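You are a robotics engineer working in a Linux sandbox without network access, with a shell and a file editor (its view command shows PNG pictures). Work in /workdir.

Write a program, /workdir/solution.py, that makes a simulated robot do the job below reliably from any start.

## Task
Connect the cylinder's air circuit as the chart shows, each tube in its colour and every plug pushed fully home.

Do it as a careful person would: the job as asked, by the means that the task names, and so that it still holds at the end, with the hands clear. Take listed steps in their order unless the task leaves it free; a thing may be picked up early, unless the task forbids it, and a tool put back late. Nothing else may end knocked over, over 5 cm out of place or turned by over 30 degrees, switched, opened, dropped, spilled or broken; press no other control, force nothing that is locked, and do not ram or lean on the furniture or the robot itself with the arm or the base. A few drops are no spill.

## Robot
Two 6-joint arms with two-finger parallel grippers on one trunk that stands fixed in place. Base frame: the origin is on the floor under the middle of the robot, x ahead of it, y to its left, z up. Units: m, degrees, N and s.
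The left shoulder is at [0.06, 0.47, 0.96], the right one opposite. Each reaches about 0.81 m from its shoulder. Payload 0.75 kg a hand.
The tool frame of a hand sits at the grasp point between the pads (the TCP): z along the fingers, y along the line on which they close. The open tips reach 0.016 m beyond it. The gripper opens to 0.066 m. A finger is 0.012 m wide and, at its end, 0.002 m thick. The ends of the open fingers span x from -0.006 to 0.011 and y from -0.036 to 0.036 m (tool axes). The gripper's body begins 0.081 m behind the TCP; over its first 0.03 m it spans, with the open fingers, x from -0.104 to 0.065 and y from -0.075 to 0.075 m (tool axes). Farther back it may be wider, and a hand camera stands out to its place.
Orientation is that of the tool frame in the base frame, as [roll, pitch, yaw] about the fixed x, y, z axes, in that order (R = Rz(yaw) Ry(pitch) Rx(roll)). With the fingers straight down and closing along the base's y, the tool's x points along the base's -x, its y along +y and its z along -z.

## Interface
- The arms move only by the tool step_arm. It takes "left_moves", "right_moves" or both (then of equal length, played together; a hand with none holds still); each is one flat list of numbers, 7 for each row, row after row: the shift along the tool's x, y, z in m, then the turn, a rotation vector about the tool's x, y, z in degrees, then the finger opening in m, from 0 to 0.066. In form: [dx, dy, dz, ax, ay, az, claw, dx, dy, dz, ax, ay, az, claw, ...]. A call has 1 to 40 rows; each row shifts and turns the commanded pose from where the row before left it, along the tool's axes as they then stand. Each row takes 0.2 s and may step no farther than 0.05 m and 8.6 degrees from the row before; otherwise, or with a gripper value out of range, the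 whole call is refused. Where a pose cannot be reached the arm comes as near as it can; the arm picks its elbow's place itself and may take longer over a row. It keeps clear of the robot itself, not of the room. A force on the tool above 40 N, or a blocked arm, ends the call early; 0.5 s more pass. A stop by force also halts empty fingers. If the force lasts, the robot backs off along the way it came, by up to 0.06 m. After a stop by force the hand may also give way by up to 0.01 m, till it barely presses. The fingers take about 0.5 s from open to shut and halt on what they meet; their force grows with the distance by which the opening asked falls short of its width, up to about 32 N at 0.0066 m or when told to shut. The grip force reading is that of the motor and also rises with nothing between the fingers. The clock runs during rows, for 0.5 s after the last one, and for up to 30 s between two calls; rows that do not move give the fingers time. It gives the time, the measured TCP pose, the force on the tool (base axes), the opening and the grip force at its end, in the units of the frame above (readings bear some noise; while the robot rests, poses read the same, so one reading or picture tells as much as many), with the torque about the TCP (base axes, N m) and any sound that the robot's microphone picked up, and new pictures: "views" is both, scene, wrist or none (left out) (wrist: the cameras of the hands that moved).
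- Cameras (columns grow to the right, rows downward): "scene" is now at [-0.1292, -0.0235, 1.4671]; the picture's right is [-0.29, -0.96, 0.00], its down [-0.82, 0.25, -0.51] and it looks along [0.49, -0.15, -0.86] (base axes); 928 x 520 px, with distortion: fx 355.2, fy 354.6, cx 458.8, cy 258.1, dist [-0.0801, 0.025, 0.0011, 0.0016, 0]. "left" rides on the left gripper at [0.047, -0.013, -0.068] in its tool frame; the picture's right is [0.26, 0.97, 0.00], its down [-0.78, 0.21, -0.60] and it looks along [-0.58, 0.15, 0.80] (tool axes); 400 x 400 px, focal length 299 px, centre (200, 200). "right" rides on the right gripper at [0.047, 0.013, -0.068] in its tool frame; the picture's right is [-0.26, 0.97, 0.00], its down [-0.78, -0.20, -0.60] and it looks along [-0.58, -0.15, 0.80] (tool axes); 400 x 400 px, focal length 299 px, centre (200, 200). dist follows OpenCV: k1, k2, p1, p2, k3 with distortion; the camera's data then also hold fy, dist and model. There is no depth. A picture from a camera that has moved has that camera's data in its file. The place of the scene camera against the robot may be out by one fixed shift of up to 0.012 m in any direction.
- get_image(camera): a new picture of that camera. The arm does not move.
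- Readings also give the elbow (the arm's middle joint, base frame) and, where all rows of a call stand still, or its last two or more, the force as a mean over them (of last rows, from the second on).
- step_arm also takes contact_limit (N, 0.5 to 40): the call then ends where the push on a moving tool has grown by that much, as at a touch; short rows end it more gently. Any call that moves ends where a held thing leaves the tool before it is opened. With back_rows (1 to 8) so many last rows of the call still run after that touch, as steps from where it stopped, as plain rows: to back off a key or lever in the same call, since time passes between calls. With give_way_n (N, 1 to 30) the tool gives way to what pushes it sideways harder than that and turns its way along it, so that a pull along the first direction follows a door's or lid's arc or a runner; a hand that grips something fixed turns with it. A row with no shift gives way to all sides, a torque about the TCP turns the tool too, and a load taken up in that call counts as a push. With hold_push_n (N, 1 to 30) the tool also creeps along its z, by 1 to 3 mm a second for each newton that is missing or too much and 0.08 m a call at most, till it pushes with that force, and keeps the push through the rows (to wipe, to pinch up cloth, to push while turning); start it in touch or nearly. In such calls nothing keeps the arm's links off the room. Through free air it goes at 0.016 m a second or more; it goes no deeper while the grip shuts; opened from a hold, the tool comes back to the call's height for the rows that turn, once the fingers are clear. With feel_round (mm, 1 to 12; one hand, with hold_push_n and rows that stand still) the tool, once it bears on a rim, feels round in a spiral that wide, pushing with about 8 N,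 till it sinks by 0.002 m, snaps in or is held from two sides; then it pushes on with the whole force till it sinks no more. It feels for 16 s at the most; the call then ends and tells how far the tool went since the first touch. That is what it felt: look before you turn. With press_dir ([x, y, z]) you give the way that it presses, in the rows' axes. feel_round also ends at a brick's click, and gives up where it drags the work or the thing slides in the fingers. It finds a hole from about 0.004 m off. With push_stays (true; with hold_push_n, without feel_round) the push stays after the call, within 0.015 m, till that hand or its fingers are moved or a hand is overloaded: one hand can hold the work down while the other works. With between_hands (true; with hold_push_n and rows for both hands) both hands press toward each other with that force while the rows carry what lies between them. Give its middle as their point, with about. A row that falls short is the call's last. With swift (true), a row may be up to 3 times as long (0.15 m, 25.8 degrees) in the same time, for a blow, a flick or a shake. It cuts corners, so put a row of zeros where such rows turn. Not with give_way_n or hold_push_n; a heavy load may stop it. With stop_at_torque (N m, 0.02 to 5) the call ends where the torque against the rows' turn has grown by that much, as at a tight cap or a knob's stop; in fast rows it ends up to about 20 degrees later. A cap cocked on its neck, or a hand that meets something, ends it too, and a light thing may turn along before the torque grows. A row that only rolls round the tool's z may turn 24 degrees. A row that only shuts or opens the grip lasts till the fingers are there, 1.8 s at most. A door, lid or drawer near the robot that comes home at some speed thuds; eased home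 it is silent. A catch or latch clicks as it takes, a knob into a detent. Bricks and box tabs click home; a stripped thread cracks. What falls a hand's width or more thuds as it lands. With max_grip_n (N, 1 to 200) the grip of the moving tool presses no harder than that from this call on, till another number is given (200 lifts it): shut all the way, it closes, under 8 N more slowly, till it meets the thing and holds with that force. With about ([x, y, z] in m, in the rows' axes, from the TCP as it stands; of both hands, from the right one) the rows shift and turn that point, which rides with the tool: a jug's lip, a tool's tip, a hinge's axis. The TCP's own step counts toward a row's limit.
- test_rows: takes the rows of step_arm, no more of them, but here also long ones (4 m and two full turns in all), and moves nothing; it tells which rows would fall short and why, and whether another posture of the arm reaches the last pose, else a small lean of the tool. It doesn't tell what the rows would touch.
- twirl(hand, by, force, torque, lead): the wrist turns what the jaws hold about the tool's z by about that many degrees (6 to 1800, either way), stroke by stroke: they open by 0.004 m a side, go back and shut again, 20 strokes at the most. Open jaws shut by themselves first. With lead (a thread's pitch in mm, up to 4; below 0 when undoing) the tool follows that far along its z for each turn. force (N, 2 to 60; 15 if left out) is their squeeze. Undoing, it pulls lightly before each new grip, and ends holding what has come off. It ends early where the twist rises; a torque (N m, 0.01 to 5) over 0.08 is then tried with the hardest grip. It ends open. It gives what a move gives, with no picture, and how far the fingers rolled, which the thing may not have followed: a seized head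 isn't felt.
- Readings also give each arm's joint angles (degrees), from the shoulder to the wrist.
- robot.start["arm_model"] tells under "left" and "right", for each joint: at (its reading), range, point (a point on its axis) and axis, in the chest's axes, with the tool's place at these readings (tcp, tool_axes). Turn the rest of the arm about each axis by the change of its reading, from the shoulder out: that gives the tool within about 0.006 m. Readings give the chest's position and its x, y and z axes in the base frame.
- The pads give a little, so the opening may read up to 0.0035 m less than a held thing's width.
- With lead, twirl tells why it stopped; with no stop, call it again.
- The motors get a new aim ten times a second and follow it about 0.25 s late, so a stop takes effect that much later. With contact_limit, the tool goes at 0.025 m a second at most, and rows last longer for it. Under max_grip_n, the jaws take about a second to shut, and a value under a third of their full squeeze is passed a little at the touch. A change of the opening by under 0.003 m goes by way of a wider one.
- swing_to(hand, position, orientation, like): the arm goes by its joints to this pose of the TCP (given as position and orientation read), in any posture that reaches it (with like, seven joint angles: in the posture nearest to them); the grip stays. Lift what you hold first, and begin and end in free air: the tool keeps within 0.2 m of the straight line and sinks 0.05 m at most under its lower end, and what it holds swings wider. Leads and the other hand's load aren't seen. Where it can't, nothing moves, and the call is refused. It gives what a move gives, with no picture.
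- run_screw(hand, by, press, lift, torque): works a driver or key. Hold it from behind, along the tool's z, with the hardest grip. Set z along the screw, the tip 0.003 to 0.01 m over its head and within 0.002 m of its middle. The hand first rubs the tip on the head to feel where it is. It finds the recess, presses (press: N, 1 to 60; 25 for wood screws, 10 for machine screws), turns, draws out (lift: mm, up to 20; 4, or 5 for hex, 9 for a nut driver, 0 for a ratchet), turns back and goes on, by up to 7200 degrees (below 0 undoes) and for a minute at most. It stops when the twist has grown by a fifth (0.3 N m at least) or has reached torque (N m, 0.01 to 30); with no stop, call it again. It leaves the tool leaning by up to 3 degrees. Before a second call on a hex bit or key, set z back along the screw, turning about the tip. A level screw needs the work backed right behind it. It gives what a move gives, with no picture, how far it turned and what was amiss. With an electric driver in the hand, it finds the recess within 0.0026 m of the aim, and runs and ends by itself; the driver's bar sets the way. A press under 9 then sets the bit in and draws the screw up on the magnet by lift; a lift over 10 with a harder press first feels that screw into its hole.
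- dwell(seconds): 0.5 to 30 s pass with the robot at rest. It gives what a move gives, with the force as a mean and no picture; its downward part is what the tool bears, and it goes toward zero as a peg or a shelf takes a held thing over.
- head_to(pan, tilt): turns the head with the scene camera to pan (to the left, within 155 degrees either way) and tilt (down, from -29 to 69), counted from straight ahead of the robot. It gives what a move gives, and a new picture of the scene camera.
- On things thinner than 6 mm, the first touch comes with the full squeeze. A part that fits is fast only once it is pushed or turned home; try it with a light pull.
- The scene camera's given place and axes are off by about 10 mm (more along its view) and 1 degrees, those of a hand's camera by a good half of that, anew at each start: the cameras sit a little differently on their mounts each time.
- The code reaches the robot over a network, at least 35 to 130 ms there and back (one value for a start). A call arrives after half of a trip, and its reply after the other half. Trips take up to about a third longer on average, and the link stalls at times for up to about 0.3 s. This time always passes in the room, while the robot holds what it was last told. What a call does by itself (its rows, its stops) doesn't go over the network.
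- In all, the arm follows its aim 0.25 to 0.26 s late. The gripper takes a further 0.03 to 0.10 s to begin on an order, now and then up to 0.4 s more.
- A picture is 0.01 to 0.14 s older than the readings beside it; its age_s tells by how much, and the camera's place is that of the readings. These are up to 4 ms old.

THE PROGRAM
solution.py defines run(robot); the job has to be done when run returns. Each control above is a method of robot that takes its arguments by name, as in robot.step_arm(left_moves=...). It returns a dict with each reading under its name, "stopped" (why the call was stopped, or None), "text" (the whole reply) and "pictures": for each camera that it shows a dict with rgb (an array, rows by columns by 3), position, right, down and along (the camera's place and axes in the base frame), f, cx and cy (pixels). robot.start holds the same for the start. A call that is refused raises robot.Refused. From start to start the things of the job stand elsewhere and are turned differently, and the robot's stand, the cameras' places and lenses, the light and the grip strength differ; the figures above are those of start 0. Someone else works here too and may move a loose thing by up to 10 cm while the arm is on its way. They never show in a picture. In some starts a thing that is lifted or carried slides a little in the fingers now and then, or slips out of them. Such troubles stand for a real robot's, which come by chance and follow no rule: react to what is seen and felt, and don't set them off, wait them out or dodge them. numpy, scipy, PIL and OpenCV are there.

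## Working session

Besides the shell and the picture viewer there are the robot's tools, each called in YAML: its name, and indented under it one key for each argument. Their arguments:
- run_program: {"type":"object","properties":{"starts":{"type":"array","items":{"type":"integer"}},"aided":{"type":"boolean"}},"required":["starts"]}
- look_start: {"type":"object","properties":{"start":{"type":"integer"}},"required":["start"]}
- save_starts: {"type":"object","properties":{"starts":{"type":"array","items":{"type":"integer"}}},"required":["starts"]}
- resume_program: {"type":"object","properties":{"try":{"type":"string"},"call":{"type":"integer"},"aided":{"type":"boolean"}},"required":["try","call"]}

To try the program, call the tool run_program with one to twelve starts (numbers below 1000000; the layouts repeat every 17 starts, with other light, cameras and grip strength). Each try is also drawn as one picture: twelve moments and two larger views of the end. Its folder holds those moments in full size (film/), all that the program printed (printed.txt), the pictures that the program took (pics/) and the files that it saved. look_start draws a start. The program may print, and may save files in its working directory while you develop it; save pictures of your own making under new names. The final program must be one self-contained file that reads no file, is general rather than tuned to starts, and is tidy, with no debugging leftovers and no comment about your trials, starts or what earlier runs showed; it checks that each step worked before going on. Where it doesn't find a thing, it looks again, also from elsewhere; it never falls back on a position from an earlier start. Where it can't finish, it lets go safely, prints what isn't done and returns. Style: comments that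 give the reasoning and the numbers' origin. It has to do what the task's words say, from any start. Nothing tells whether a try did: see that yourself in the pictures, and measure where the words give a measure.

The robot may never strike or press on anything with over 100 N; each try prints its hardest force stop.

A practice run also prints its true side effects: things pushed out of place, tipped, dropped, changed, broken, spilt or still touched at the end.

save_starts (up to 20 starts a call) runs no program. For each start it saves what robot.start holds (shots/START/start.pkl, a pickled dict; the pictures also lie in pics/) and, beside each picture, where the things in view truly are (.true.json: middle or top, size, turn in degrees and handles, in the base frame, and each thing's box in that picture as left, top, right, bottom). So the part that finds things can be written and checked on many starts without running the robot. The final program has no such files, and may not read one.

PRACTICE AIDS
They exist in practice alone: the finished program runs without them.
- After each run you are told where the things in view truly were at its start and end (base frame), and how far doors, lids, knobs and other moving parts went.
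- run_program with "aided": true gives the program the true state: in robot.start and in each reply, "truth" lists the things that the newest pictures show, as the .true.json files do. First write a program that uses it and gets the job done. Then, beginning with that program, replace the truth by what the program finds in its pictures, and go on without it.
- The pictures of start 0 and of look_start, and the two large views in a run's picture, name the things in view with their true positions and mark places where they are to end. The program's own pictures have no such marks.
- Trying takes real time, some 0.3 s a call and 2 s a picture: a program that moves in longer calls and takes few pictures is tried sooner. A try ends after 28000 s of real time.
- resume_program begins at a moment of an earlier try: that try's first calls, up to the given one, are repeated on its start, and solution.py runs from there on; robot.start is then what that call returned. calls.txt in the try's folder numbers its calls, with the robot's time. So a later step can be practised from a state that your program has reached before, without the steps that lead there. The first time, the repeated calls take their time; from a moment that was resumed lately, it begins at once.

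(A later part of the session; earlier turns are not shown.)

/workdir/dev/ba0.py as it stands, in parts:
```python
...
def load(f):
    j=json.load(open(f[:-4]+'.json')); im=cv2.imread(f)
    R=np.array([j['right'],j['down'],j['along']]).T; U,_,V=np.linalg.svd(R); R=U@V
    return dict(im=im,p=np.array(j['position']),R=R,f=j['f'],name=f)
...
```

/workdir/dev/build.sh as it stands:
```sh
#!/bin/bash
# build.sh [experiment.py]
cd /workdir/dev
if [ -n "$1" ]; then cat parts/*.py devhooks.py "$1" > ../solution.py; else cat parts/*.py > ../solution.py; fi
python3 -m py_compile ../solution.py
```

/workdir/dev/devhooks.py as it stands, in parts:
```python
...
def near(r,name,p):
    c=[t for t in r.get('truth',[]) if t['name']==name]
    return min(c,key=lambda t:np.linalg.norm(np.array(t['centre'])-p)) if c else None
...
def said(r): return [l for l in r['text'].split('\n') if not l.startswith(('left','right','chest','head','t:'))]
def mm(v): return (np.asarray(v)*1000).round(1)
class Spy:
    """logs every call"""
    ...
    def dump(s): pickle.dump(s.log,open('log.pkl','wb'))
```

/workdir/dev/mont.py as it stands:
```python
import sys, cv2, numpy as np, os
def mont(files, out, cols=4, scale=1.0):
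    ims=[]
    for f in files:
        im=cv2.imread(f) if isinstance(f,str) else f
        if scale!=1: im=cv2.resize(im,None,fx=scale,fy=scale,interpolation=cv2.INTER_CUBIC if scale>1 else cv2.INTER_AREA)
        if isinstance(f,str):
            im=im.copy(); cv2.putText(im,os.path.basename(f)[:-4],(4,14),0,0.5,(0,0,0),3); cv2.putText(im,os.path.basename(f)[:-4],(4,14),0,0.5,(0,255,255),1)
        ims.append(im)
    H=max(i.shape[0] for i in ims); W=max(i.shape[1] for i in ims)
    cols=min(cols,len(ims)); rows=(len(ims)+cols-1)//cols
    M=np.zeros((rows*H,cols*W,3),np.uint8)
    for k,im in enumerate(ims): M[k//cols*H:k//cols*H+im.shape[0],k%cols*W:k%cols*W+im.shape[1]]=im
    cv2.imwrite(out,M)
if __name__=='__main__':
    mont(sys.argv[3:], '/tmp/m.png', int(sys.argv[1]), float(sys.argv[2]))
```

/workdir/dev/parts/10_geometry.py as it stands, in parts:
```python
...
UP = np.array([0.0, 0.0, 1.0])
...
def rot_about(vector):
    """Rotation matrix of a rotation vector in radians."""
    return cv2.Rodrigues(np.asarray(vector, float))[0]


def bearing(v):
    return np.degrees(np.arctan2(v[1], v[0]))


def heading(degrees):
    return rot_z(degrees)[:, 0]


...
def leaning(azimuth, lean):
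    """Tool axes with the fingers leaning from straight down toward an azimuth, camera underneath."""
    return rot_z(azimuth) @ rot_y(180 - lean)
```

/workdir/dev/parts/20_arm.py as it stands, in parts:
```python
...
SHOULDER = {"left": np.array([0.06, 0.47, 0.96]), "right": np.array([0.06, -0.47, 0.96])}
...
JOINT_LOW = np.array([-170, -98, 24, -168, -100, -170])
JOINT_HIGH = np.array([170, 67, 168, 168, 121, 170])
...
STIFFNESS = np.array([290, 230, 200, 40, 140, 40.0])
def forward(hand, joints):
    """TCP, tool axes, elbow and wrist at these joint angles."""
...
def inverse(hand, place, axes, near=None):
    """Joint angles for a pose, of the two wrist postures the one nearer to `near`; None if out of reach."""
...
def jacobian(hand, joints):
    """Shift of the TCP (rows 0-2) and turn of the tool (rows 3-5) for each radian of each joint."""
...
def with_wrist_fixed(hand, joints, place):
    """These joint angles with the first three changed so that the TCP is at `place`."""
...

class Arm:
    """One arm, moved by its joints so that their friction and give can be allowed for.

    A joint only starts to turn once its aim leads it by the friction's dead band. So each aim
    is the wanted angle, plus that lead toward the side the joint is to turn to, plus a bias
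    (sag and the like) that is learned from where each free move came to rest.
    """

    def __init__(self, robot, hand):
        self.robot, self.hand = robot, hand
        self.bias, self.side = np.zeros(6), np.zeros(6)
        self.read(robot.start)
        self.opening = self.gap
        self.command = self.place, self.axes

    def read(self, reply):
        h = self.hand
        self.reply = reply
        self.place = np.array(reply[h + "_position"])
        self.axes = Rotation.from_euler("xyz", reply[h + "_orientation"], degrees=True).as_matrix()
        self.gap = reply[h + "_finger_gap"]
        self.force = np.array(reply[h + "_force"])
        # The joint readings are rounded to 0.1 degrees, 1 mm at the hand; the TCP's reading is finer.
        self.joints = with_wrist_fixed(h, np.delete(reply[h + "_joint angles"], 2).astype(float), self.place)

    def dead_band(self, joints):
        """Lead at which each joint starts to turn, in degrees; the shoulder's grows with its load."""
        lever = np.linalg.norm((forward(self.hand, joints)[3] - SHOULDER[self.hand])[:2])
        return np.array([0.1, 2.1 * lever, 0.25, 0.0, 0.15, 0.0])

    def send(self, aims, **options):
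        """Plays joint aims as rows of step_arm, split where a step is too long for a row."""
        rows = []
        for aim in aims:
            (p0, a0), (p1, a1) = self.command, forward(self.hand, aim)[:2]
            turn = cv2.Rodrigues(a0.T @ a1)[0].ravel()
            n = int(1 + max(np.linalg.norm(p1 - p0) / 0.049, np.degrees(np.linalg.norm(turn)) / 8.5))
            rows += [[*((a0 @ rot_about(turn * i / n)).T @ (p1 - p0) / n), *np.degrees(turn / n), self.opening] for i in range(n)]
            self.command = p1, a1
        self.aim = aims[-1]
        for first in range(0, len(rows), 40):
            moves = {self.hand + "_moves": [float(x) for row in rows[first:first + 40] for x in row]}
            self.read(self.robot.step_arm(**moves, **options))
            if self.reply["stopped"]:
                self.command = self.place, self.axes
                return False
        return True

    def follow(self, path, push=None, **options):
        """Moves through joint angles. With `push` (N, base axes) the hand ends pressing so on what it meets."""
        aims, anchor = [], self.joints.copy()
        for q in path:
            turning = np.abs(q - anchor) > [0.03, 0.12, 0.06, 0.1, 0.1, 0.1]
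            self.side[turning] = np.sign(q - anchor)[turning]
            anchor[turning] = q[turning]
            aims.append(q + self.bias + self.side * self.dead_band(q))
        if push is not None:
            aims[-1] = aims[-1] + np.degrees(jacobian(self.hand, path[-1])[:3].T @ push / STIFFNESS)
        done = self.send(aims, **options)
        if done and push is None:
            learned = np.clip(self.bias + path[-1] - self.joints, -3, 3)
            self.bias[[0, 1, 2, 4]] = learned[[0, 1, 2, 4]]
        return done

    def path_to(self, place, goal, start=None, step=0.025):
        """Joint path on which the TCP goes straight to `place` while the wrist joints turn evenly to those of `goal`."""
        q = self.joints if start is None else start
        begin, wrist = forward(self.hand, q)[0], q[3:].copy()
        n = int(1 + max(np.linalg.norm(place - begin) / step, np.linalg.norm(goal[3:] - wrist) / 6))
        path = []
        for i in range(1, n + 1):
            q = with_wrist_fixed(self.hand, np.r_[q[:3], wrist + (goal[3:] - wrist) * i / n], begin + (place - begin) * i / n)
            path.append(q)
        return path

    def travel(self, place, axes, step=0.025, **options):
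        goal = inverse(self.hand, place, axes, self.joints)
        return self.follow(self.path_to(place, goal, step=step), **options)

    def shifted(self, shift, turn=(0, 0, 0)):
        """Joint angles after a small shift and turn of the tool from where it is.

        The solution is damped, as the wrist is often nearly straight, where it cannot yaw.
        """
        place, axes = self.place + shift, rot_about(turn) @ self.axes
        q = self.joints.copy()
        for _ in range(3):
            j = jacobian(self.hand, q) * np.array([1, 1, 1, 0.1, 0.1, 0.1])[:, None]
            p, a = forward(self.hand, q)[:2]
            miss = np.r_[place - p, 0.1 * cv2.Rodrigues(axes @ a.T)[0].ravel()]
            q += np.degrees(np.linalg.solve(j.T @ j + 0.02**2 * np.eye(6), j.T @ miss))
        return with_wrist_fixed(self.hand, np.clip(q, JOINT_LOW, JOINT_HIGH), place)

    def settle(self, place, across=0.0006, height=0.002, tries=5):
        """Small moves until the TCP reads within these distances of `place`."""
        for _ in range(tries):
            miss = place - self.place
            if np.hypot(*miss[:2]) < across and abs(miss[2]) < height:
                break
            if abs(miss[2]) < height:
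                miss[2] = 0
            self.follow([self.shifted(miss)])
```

View /tmp/m.png

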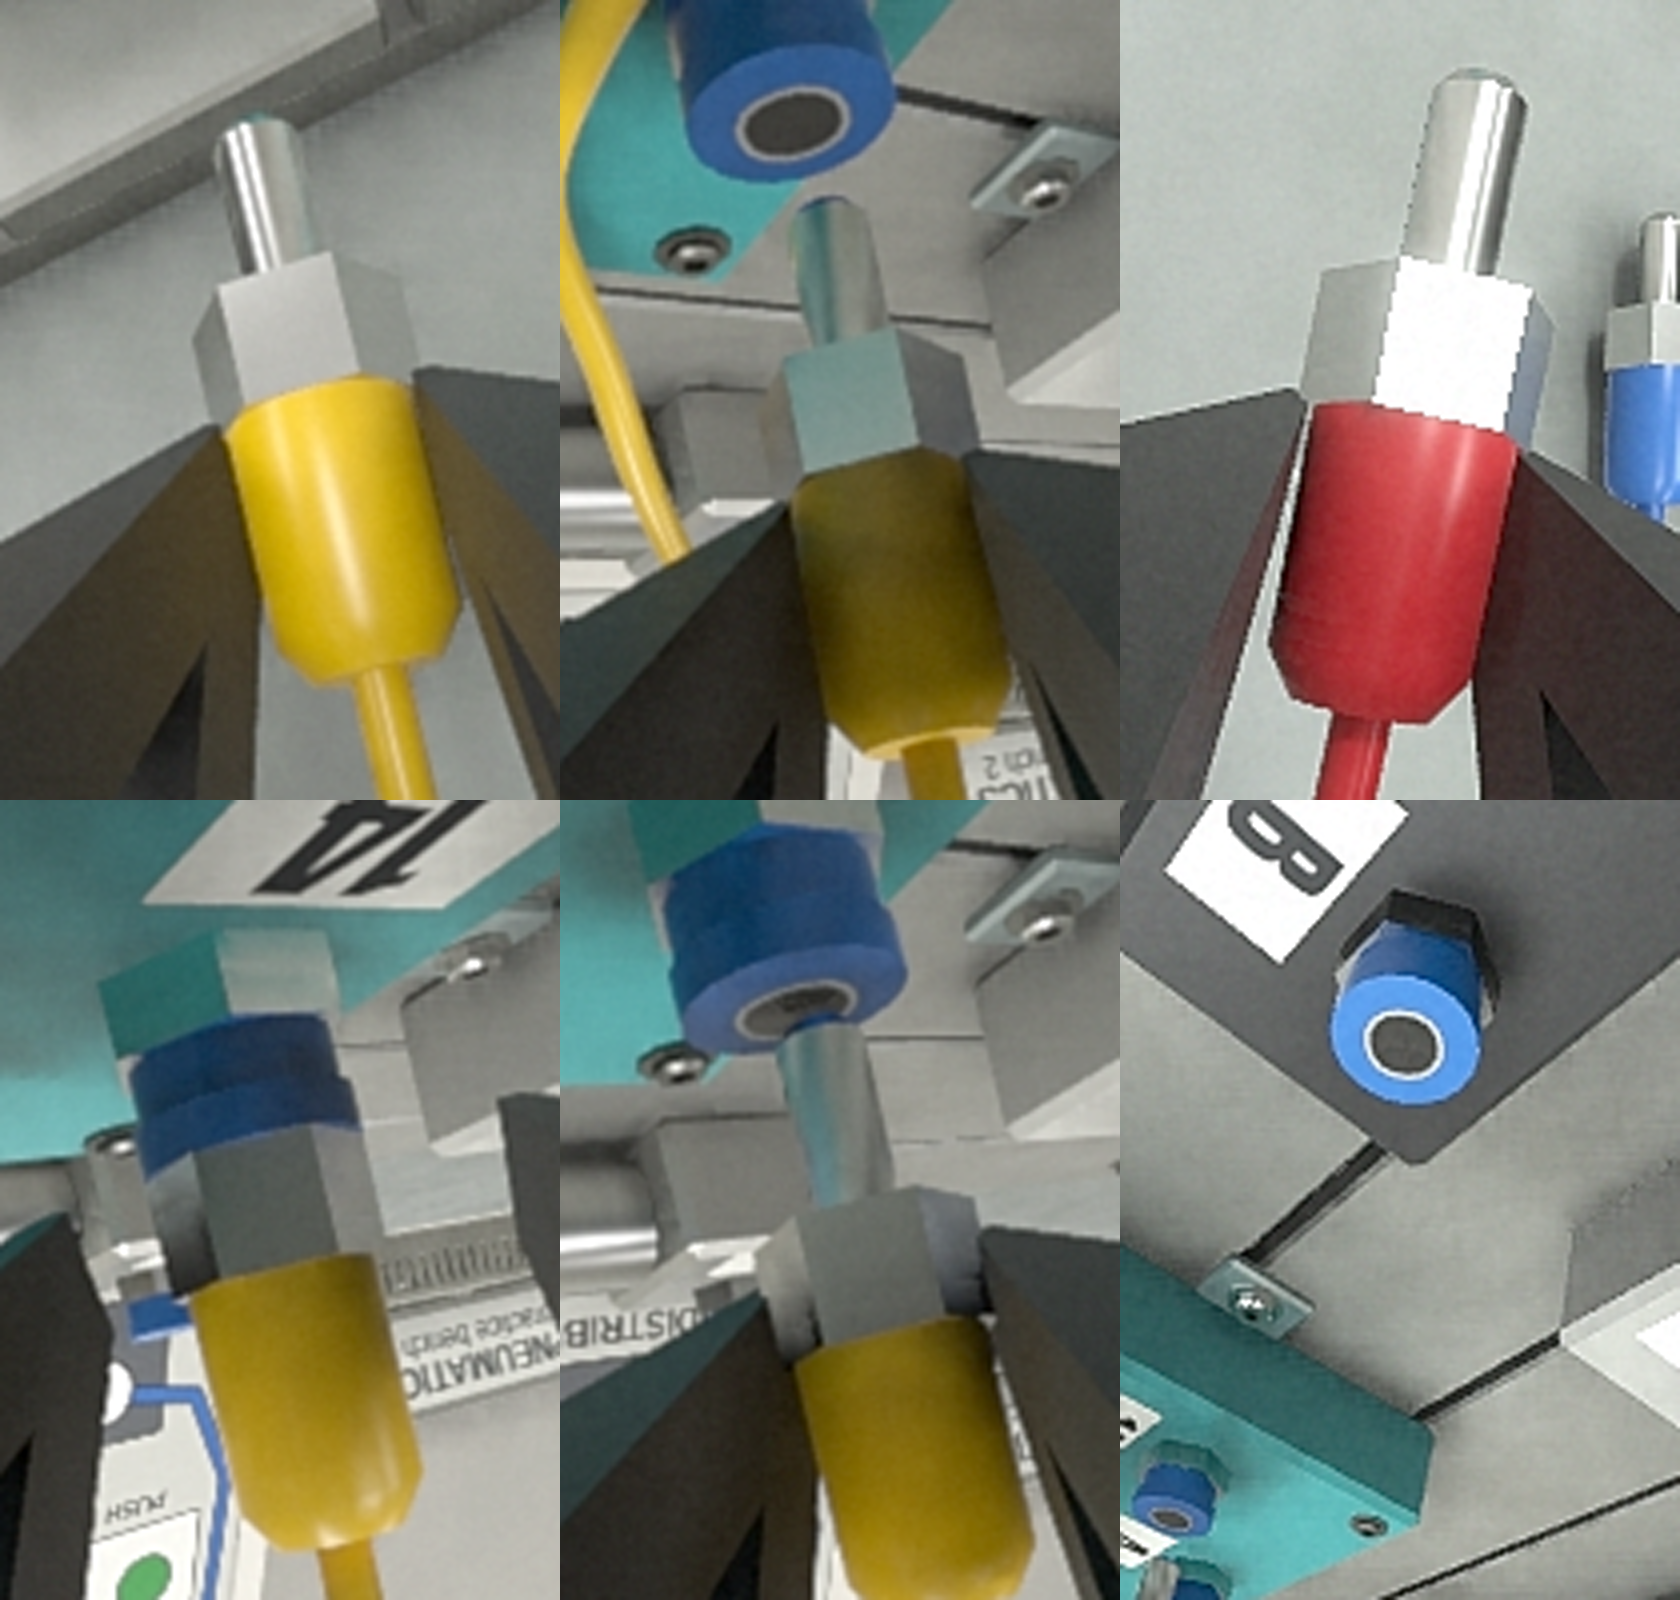

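```bash
cd /workdir/dev; python3 - <<'E'
s=open('parts/20_arm.py').read()
a=s.index('class Arm:')
s=s[:a]+'''class Arm:
    """One arm, moved by its joints so that their friction and give can be allowed for.

    A joint only starts to turn once its aim leads it by the friction's dead band. So each aim
    is the wanted angle, plus that lead toward the side the joint is to turn to, plus a bias
    (sag and the like) that is learned from where each free move came to rest.
    """

    def __init__(self, robot, hand):
        self.robot, self.hand = robot, hand
        self.bias, self.side = np.zeros(6), np.zeros(6)
        self.wanted = np.delete(robot.start[hand + "_joint angles"], 2).astype(float)
        self.read(robot.start)
        self.opening = self.gap
        self.command, self.aim = (self.place, self.axes), self.joints

    def read(self, reply):
        h = self.hand
        self.reply = reply
        self.place = np.array(reply[h + "_position"])
        self.axes = Rotation.from_euler("xyz", reply[h + "_orientation"], degrees=True).as_matrix()
        self.gap = reply[h + "_finger_gap"]
        self.force = np.array(reply[h + "_force"])
        q = np.delete(reply[h + "_joint angles"], 2).astype(float)
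        # With the wrist nearly straight its two roll joints trade angles freely; that is no error.
        if np.abs(q - self.wanted)[[3, 5]].max() < 15:
            q[[3, 5]] = self.wanted[[3, 5]]
        # The joint readings are rounded to 0.1 degrees, 1 mm at the hand; the TCP's reading is finer.
        self.joints = with_wrist_fixed(h, q, self.place)

    def dead_band(self, joints):
        """Lead at which each joint starts to turn, in degrees; the shoulder's grows with its load."""
        lever = np.linalg.norm((forward(self.hand, joints)[3] - SHOULDER[self.hand])[:2])
        return np.array([0.1, 2.1 * lever, 0.25, 0.0, 0.15, 0.0])

    def send(self, aims, **options):
        """Plays joint aims as rows of step_arm; False if the robot stopped early.

        The robot rounds rows to 0.1 mm and 0.01 degrees. They are rounded here first, so that
        the commanded pose, from which each row starts, stays known.
        """
        rows = []
        place, axes = self.command
        for aim in aims:
            goal, goal_axes = forward(self.hand, aim)[:2]
            turn = np.degrees(np.linalg.norm(cv2.Rodrigues(axes.T @ goal_axes)[0]))
            for left in range(int(1 + max(np.linalg.norm(goal - place) / 0.049, turn / 8.5)), 0, -1):
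                shift = np.round((goal - place) @ axes / left, 4)
                turn = np.round(np.degrees(cv2.Rodrigues(axes.T @ goal_axes)[0].ravel()) / left, 2)
                rows.append([*shift, *turn, self.opening])
                place, axes = place + axes @ shift, axes @ rot_about(np.radians(turn))
        self.command, self.aim = (place, axes), aims[-1]
        for first in range(0, len(rows), 40):
            moves = {self.hand + "_moves": [float(x) for row in rows[first:first + 40] for x in row]}
            self.read(self.robot.step_arm(**moves, **options))
            if self.reply["stopped"]:
                self.command, self.aim = (self.place, self.axes), self.joints
                return False
        return True

    def follow(self, path, push=None, **options):
        """Moves through joint angles. With `push` (N, base axes) the hand ends pressing so on what it meets."""
        aims, anchor = [], self.joints.copy()
        for q in path:
            turning = np.abs(q - anchor) > [0.03, 0.12, 0.06, 0.1, 0.1, 0.1]
            self.side[turning] = np.sign(q - anchor)[turning]
            anchor[turning] = q[turning]
            aims.append(q + self.bias + self.side * self.dead_band(q))
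        if push is not None:
            aims[-1] = aims[-1] + np.degrees(jacobian(self.hand, path[-1])[:3].T @ push / STIFFNESS)
        self.wanted = path[-1]
        done = self.send(aims, **options)
        if done and push is None:
            self.bias = np.clip(self.bias + (self.wanted - self.joints) * [1, 1, 1, 0, 0.5, 0], -3, 3)
        return done

    def path_to(self, place, goal, start=None, step=0.025):
        """Joint path on which the TCP goes straight to `place` while the wrist joints turn evenly to those of `goal`."""
        q = self.joints if start is None else start
        begin, wrist = forward(self.hand, q)[0], q[3:].copy()
        n = int(1 + max(np.linalg.norm(place - begin) / step, np.linalg.norm(goal[3:] - wrist) / 6))
        path = []
        for i in range(1, n + 1):
            q = with_wrist_fixed(self.hand, np.r_[q[:3], wrist + (goal[3:] - wrist) * i / n], begin + (place - begin) * i / n)
            path.append(q)
        return path

    def travel(self, place, axes, step=0.025, **options):
        goal = inverse(self.hand, place, axes, self.joints)
        return self.follow(self.path_to(place, goal, step=step), **options)

    def nearby(self, place, turn=(0, 0, 0)):
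        """Joint angles for a place close by, with the tool turned a little from how it was last wanted.

        The solution is damped, as the wrist is often nearly straight, where it cannot yaw.
        """
        q = self.wanted.copy()
        axes = rot_about(turn) @ forward(self.hand, q)[1]
        for _ in range(3):
            j = jacobian(self.hand, q) * np.array([1, 1, 1, 0.1, 0.1, 0.1])[:, None]
            p, a = forward(self.hand, q)[:2]
            miss = np.r_[place - p, 0.1 * cv2.Rodrigues(axes @ a.T)[0].ravel()]
            q += np.degrees(np.linalg.solve(j.T @ j + 0.02**2 * np.eye(6), j.T @ miss))
        return with_wrist_fixed(self.hand, np.clip(q, JOINT_LOW, JOINT_HIGH), place)

    def settle(self, place, across=0.0007, height=0.0015, tries=5):
        """Small moves until the TCP reads within these distances of `place`."""
        for _ in range(tries):
            miss = place - self.place
            if np.hypot(*miss[:2]) < across and abs(miss[2]) < height:
                break
            # Reversing the shoulder for a small error of height would spoil more than it mends.
            self.follow([self.nearby(place - UP * miss[2] * (abs(miss[2]) < height))])


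'''
open('parts/20_arm.py','w').write(s)
E
cat > /tmp/exp.py <<'E'
def run(robot):
    robot=Spy(robot)
    R=Arm(robot,'right')
    port=np.array([0.481,-0.074,0.791]); th=50
    TI=leaning(bearing(port-SHOULDER['right']),th+2)
    rad=heading(bearing(port-SHOULDER['right'])); tan=np.cross(UP,rad)
    R.opening=0
    R.travel(R.place+[0,0,0.02],TI); R.travel(R.place+[0,0,-0.02],TI)
    def cen():
        r=robot.get_image(camera='right'); t=near(r,'yellow tube plug',port); return np.array(t['centre']),t['tilt'],t['yaw']
    off=[]
    for i in range(3):
        c,ti,ya=cen(); off.append(c-R.place); print(mm(c-port),ti,ya)
        R.settle(port+[0,0,0.024+0.002*(2-i)]-np.mean(off,0))
    off=np.mean(off,0)
    def st(tag):
        e=R.place+off-port; c,ti,ya=cen(); d=c-port
        print(tag,'t',R.reply['t'],'read (%.1f %.1f %.1f) true (%.1f %.1f %.0f) tilt %d'%(e@rad*1e3,e@tan*1e3,e[2]*1e3,d@rad*1e3,d@tan*1e3,d[2]*1e3,ti),R.force,said(R.reply))
    a,b=-2,2
    goal=port-off+(a*rad+b*tan)/1000
    R.settle(goal+[0,0,0.022]); st('hover')
    R.follow([R.nearby(goal+[0,0,0.019])],push=-1*UP); st('touch')
    d=R.command[1].T@-UP
    R.read(robot.step_arm(right_moves=[0,0,0,0,0,0,0]*5,hold_push_n=5,feel_round=4,press_dir=[float(x) for x in d])); st('feel')
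    robot.dump()
E
./build.sh /tmp/exp.py
```

```text
(no output)
```

resume_program:
  try: "009_start0"
  call: 28
  aided: true

```text
start 0: the program ran to its end; ended at 67 s after 26 calls; force stops 1, the hardest at 40 N; side effects: pn yellow tube2 a is still touched; picture: runs/012_start0/film.png
truly, at the start (base frame, m): blue air tube middle [0.377, 0.332, 0.743]; blue tube plug middle [0.369, 0.221, 0.746], turned 9.0 degrees; blue tube plug middle [0.421, 0.229, 0.746], turned 9.0 degrees; blue air tube middle [0.67, -0.38, 0.743]; blue tube plug middle [0.611, -0.284, 0.746], turned 18.0 degrees; blue tube plug middle [0.66, -0.268, 0.746], turned 18.0 degrees; yellow air tube middle [0.446, -0.365, 0.743]; yellow tube plug middle [0.44, -0.253, 0.746], turned -10.0 degrees; yellow tube plug middle [0.491, -0.263, 0.746], turned -10.0 degrees; red air tube middle [0.687, 0.343, 0.743]; red tube plug middle [0.65, 0.238, 0.746], turned -6.0 degrees; red tube plug middle [0.701, 0.232, 0.746], turned -6.0 degrees; red air tube middle [0.535, 0.359, 0.743]; red tube plug middle [0.503, 0.252, 0.746], turned -4.0 degrees; red tube plug middle [0.555, 0.249, 0.746], turned -4.0 degrees; hand wheel middle [0.46, 0.885, 0.747], turned -90.0 degrees
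truly, at the end (base frame, m): blue air tube middle [0.377, 0.332, 0.743]; blue tube plug middle [0.369, 0.221, 0.746], turned 9.0 degrees; blue tube plug middle [0.421, 0.229, 0.746], turned 9.0 degrees; blue air tube middle [0.67, -0.38, 0.743]; blue tube plug middle [0.611, -0.284, 0.746], turned 18.0 degrees; blue tube plug middle [0.66, -0.268, 0.746], turned 18.0 degrees; yellow air tube middle [0.471, -0.04, 0.801]; yellow tube plug middle [0.478, -0.077, 0.805], turned 69.0 degrees; yellow tube plug middle [0.394, 0.093, 0.764], turned 177.0 degrees; red air tube middle [0.687, 0.343, 0.743]; red tube plug middle [0.65, 0.238, 0.746], turned -6.0 degrees; red tube plug middle [0.701, 0.232, 0.746], turned -6.0 degrees; red air tube middle [0.535, 0.359, 0.743]; red tube plug middle [0.503, 0.252, 0.746], turned -4.0 degrees; red tube plug middle [0.555, 0.249, 0.746], turned -4.0 degrees; hand wheel middle [0.46, 0.885, 0.747], turned -90.0 degrees
[10.  5. 18.] 7 72.0
[ 0.  0. 28.] 12 69.0
[ 1.  2. 28.] 13 70.0
hover t 54.4 read (-1.6 2.0 23.4) true (-0.8 2.1 24) tilt 13 [-2.3 -2.7  2.4] ['stops so far: 1, the hardest at 40 N']
touch t 55.2 read (-1.8 2.3 20.1) true (-1.5 2.8 20) tilt 12 [-3.9 -3.8  2.6] ['stops so far: 1, the hardest at 40 N']
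!! call 25 step_arm t 67.0 stopped: stopped in row 5 (right hand): it sank and bears again, or is held from two sides; the commanded pose is now the measured one [([0.4693, -0.0825, 0.8172], [2.7, 3.4, -1.1], [43.6, 34.5, 0.0, 107.3, 1.6, -14.6, -1.3])]
feel t 67.0 read (-4.3 -0.1 13.4) true (-4.2 -0.1 14) tilt 13 [ 2.7  3.4 -1.1] ['the right tool went since the first touch: [-0.0007, -0.0043, -0.0065]', 'stops so far: 1, the hardest at 40 N', 'stopped in row 5 (right hand): it sank and bears again, or is held from two sides; the commanded pose is now the measured one']
```

```bash
cd /workdir; cat dev/ba1.py | head -60; cat > /tmp/a.py <<'E'
import sys; sys.path.insert(0,'/workdir/dev')
import json,glob
M=[(.481,-.074),(.478,-.057),(.442,-.009),(.425,.069),(.469,.039),(.39,-.018),(.388,-.09),(.378,-.085),(.37,-.005),(.37,-.084),(.46,-.005),(.424,.052),(.378,-.067),(.487,-.106),(.436,-.082),(.363,-.129),(.382,.077)]
for s in range(17):
    T=[]
    for f in glob.glob(f'shots/{s}/pics/*.true.json'):
        t=json.load(open(f)); T+= t if isinstance(t,list) else t['things']
    c=[t for t in T if 'circuit' in t['name']]
    P={(t['name'][0],round(t['centre'][0]-M[s][0],2),round(t['centre'][1]-M[s][1],2)) for t in T if 'plug' in t['name']}
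    print(s,[(round(t['centre'][0]-M[s][0],3),round(t['centre'][1]-M[s][1],3),t['yaw'],t['size']) for t in c[:1]],sorted(P,key=lambda p:(p[2]>0,p[1])))
E
python3 /tmp/a.py; P=runs/003_start0/pics; python3 dev/mont.py 4 1 $P/004_right.png $P/005_right.png $P/008_right.png $P/011_right.png $P/018_left.png $P/020_left.png $P/023_left.png $P/025_left.png
```

```text
import sys; sys.path.insert(0,'/workdir/dev')
from ba0 import *
obs={
'002_start0/pics/005_right':dict(M1=(261.6,123.8),M4=(295.4,172.8),M2=(247.6,184),R=(306.3,281.9)),
'002_start0/pics/006_right':dict(M1=(279.4,101.1),M4=(331.5,177.6),M2=(257.3,194.4),R=(344.6,340.5)),
'002_start0/pics/009_right':dict(M1=(245.5,114.1),M4=(303,195.4),M2=(224.4,212.2),R=(322.2,372.4)),
'002_start0/pics/016_right':dict(M1=(246.3,92.4),M4=(297.7,164.7),M2=(220.5,183.1),R=(292.1,269.7)),
'003_start0/pics/004_right':dict(M1=(145.5,84.8),M2=(91.3,130.4),M14=(205.6,150.3),M4=(146.3,154.4),B=(336.4,171.7),P2=(268.8,230.1),R=(94.9,238.9),P1=(299.6,243.4),C=(198.5,272.5)),
'003_start0/pics/005_right':dict(M1=(55.7,79.3),M14=(151.2,174.8),B=(327.5,209.5),A=(375.9,236.3),P2=(238.7,274.9),P1=(278.8,290.6),C=(152,318.9)),
'003_start0/pics/006_right':dict(M14=(77.2,53.3),P2=(217.7,196.6),P1=(265.1,212.5),C=(119.7,250.5)),
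'003_start0/pics/018_left':dict(A=(155.9,161.2),B=(103.7,185.3),P1=(184.8,242.1),M14=(31.2,255.7),P2=(146.7,256.2),M4=(19.7,284),C=(164.9,314.6)),
'003_start0/pics/019_left':dict(A=(198,156.2),B=(119.9,194.9),P1=(233.4,269.3),P2=(180,288.6),M14=(23.8,292.5),M4=(12,326.6),C=(200.2,357.8)),
'003_start0/pics/020_left':dict(A=(204.2,23.3),B=(91.2,86.6),P1=(244.3,198.1),P2=(177.5,216.7)),
}
P0=dict(M1=[.45,-.15],M2=[.503,-.174],M4=[.5,-.128],M14=[.474,-.08],R=[.62,-.135],C=[.62,-.015],P2=[.525,.02],P1=[.525,.06],B=[.44,.035],A=[.44,.087])
names=list(P0)
cams=[load('/workdir/runs/'+k+'.png') for k in obs]
# sleeves: centroid of the coloured sleeve, 10 mm behind the plug's middle
plugs=[((.369,.221),-81),((.421,.229),-81),((.611,-.284),108),((.66,-.268),108),((.44,-.253),80),((.491,-.263),80),((.65,.238),-96),((.701,.232),-96),((.503,.252),-94),((.555,.249),-94)]
def sleeves(im):
    f=im.astype(np.float32); mx=f.max(2); mn=f.min(2)
    return ((mx-mn)>0.45*mx)&(mx>60)
def unpack(x):
    P={n:x[3*i:3*i+3] for i,n in enumerate(names)}
    cs=[]
    for i,c in enumerate(cams):
        v=x[30+6*i:36+6*i]; cs.append(dict(c,p=c['p']+v[:3],R=Rot.from_rotvec(v[3:]).as_matrix()@c['R']))
    return P,cs
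extra={'002_start0/pics/005_right':[],}
def res(x):
    P,cs=unpack(x); r=[]
    for c,o in zip(cs,obs.values()):
        for n,uv in o.items(): r+=list((proj(c,P[n])[0]-uv)/0.3)
    v=x[30:].reshape(-1,6); r+=list(v[:,:3].ravel()/0.008)+list(v[:,3:].ravel()/0.05)
    # the board is square to the table
    for a,b in (('A','B'),('P1','P2'),('M2','M4'),('M1','M4'),('M14','M4'),('C','R')): r.append((P[a][2]-P[b][2])/0.0001)
    return np.array(r)
x0=np.r_[np.array([P0[n]+[.795] for n in names]).ravel(),np.zeros(6*len(cams))]
s=least_squares(res,x0)
P,cs=unpack(s.x)
print(np.sqrt(np.mean(s.fun**2)))
for n in names: print(n,(P[n]*1000).round(1),((P[n]-P['M14'])*1000).round(1))
v=s.x[30:].reshape(-1,6)
for k,a in zip(obs,v): print(k,(a[:3]*1000).round(1),np.degrees(a[3:]).round(1))
out=[]
for c in cs:
    im=cv2.resize(c['im'],None,fx=2,fy=2,interpolation=cv2.INTER_CUBIC)
    for (x,y),a in plugs:
        d=np.array([np.cos(np.radians(a)),np.sin(np.radians(a)),0]); 
        for t in (-0.0195,0,0.0195):
            u=proj(c,np.array([x,y,.7465])+t*d)[0]; cv2.circle(im,tuple((u*2+0.5).astype(int)),2,(255,0,255),-1)
    out.append(im)
from mont import mont
mont([out[i] for i in (0,1,4,5,6,7)],'/tmp/m.png',3,0.8)
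anch=[(0,4,(234/1.6,221/1.6)),(0,5,(242/1.6,296/1.6)),(0,2,(260/1.6,453/1.6)),(0,3,(297/1.6,503/1.6)),(1,4,((817-640)/1.6,204/1.6)),(1,5,((830-640)/1.6,310/1.6)),(1,2,((857-640)/1.6,526/1.6)),(1,3,((915-640)/1.6,594/1.6)),(7,1,((1778-1280)/1.6,(687-640)/1.6)),(7,8,((1862-1280)/1.6,(820-640)/1.6))]
def res2(x):
    P,cs=unpack(x); r=list(res(x))
    for ci,pi,uv in anch: r+=list((proj(cs[ci],[*plugs[pi][0],.7465])[0]-np.array(uv)+0.2)/1.2)
    for n in ('A','P1','C'): r.append((P[n][2]-P['M14'][2])/0.0005)
    return np.array(r)
0 [] [('y', -0.04, -0.18), ('y', 0.01, -0.19), ('b', 0.13, -0.21), ('b', 0.18, -0.19), ('b', -0.11, 0.29), ('b', -0.06, 0.3), ('r', 0.02, 0.33), ('r', 0.07, 0.32), ('r', 0.17, 0.31), ('r', 0.22, 0.31)]
1 [] [('y', 0.02, -0.23), ('y', 0.06, -0.21), ('b', 0.18, -0.23), ('b', 0.23, -0.23), ('b', -0.13, 0.29), ('b', -0.09, 0.26), ('r', 0.02, 0.31), ('r', 0.07, 0.31), ('r', 0.13, 0.28), ('r', 0.18, 0.26)]
2 [] [('y', 0.01, -0.23), ('y', 0.06, -0.25), ('b', 0.18, -0.19), ('b', 0.23, -0.17), ('b', -0.13, 0.3), ('b', -0.08, 0.31), ('r', 0.02, 0.27), ('r', 0.07, 0.26), ('r', 0.12, 0.31), ('r', 0.17, 0.31)]
3 [(0.333, 0.093, -85.0, [0.42, 0.193, 0.265])] [('y', -0.06, -0.22), ('y', -0.02, -0.19), ('b', 0.12, -0.2), ('b', 0.17, -0.18), ('b', -0.07, 0.35), ('r', -0.05, 0.27), ('b', -0.02, 0.34), ('r', 0.0, 0.27), ('r', 0.13, 0.33), ('r', 0.18, 0.32)]
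4 [(0.296, 0.081, -94.0, [0.42, 0.193, 0.265])] [('y', -0.04, -0.25), ('y', 0.01, -0.24), ('b', 0.15, -0.22), ('b', 0.2, -0.22), ('b', -0.18, 0.28), ('b', -0.14, 0.26), ('r', -0.04, 0.28), ('r', 0.01, 0.28), ('r', 0.07, 0.29), ('r', 0.12, 0.3)]
5 [(0.305, 0.0, -94.0, [0.42, 0.193, 0.265])] [('y', -0.04, -0.23), ('y', 0.01, -0.25), ('b', 0.11, -0.2), ('b', 0.16, -0.22), ('b', -0.1, 0.28), ('b', -0.05, 0.27), ('r', 0.03, 0.29), ('r', 0.08, 0.3), ('r', 0.18, 0.27), ('r', 0.23, 0.26)]
6 [(0.346, -0.07, -88.0, [0.42, 0.193, 0.265])] [('y', -0.0, -0.19), ('y', 0.05, -0.2), ('b', 0.1, -0.23), ('b', 0.15, -0.22), ('b', -0.09, 0.34), ('b', -0.04, 0.32), ('r', 0.04, 0.3), ('r', 0.08, 0.33), ('r', 0.14, 0.3), ('r', 0.18, 0.33)]
7 [(0.349, 0.131, -87.0, [0.42, 0.193, 0.265])] [('y', -0.04, -0.2), ('y', 0.01, -0.2), ('b', 0.12, -0.21), ('b', 0.16, -0.23), ('b', -0.11, 0.32), ('b', -0.06, 0.31), ('r', -0.01, 0.32), ('r', 0.04, 0.35), ('r', 0.12, 0.32), ('r', 0.17, 0.29)]
8 [(0.371, 0.117, -91.0, [0.42, 0.193, 0.265])] [('y', -0.02, -0.22), ('y', 0.03, -0.21), ('b', 0.1, -0.24), ('b', 0.15, -0.26), ('b', -0.07, 0.32), ('b', -0.02, 0.31), ('r', 0.05, 0.28), ('r', 0.1, 0.27), ('r', 0.19, 0.25), ('r', 0.23, 0.23)]
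9 [(0.371, -0.062, -87.0, [0.42, 0.193, 0.265])] [('y', -0.0, -0.17), ('y', 0.05, -0.17), ('b', 0.15, -0.2), ('b', 0.2, -0.2), ('b', -0.13, 0.3), ('b', -0.08, 0.29), ('r', 0.05, 0.33), ('r', 0.1, 0.33), ('r', 0.17, 0.31), ('r', 0.22, 0.3)]
10 [] [('y', -0.0, -0.2), ('y', 0.05, -0.19), ('b', 0.12, -0.21), ('b', 0.17, -0.21), ('b', -0.07, 0.35), ('b', -0.02, 0.32), ('r', 0.06, 0.34), ('r', 0.11, 0.34), ('r', 0.17, 0.36), ('r', 0.22, 0.34)]
11 [] [('y', -0.08, -0.25), ('y', -0.03, -0.26), ('b', 0.19, -0.24), ('b', 0.24, -0.23), ('b', -0.11, 0.26), ('b', -0.06, 0.29), ('r', 0.03, 0.28), ('r', 0.09, 0.27), ('r', 0.14, 0.27), ('r', 0.2, 0.26)]
12 [(0.327, 0.051, -84.0, [0.42, 0.193, 0.265])] [('y', -0.11, -0.2), ('y', -0.06, -0.22), ('b', 0.09, -0.19), ('b', 0.14, -0.21), ('b', -0.09, 0.27), ('b', -0.04, 0.3), ('r', 0.02, 0.27), ('r', 0.07, 0.27), ('r', 0.11, 0.3), ('r', 0.16, 0.3)]
13 [] [('y', -0.07, -0.2), ('y', -0.02, -0.22), ('b', 0.12, -0.22), ('b', 0.17, -0.24), ('b', -0.11, 0.3), ('b', -0.06, 0.31), ('r', -0.0, 0.25), ('r', 0.05, 0.26), ('r', 0.11, 0.29), ('r', 0.16, 0.32)]
14 [(0.322, 0.152, -96.0, [0.42, 0.193, 0.265])] [('y', -0.12, -0.2), ('y', -0.07, -0.19), ('b', 0.08, -0.26), ('b', 0.13, -0.23), ('b', -0.1, 0.28), ('b', -0.06, 0.3), ('r', 0.01, 0.31), ('r', 0.06, 0.3), ('r', 0.11, 0.29), ('r', 0.16, 0.29)]
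15 [(0.331, 0.136, -84.0, [0.42, 0.193, 0.265])] [('y', -0.03, -0.21), ('y', 0.02, -0.19), ('b', 0.16, -0.2), ('b', 0.21, -0.18), ('b', -0.08, 0.3), ('b', -0.03, 0.28), ('r', 0.02, 0.32), ('r', 0.08, 0.32), ('r', 0.13, 0.32), ('r', 0.18, 0.33)]
16 [(0.328, 0.13, -83.0, [0.42, 0.193, 0.265])] [('y', -0.03, -0.19), ('y', 0.02, -0.18), ('b', 0.12, -0.19), ('b', 0.18, -0.19), ('b', -0.08, 0.28), ('b', -0.03, 0.27), ('r', 0.01, 0.33), ('r', 0.06, 0.33), ('r', 0.1, 0.33), ('r', 0.16, 0.33)]
```

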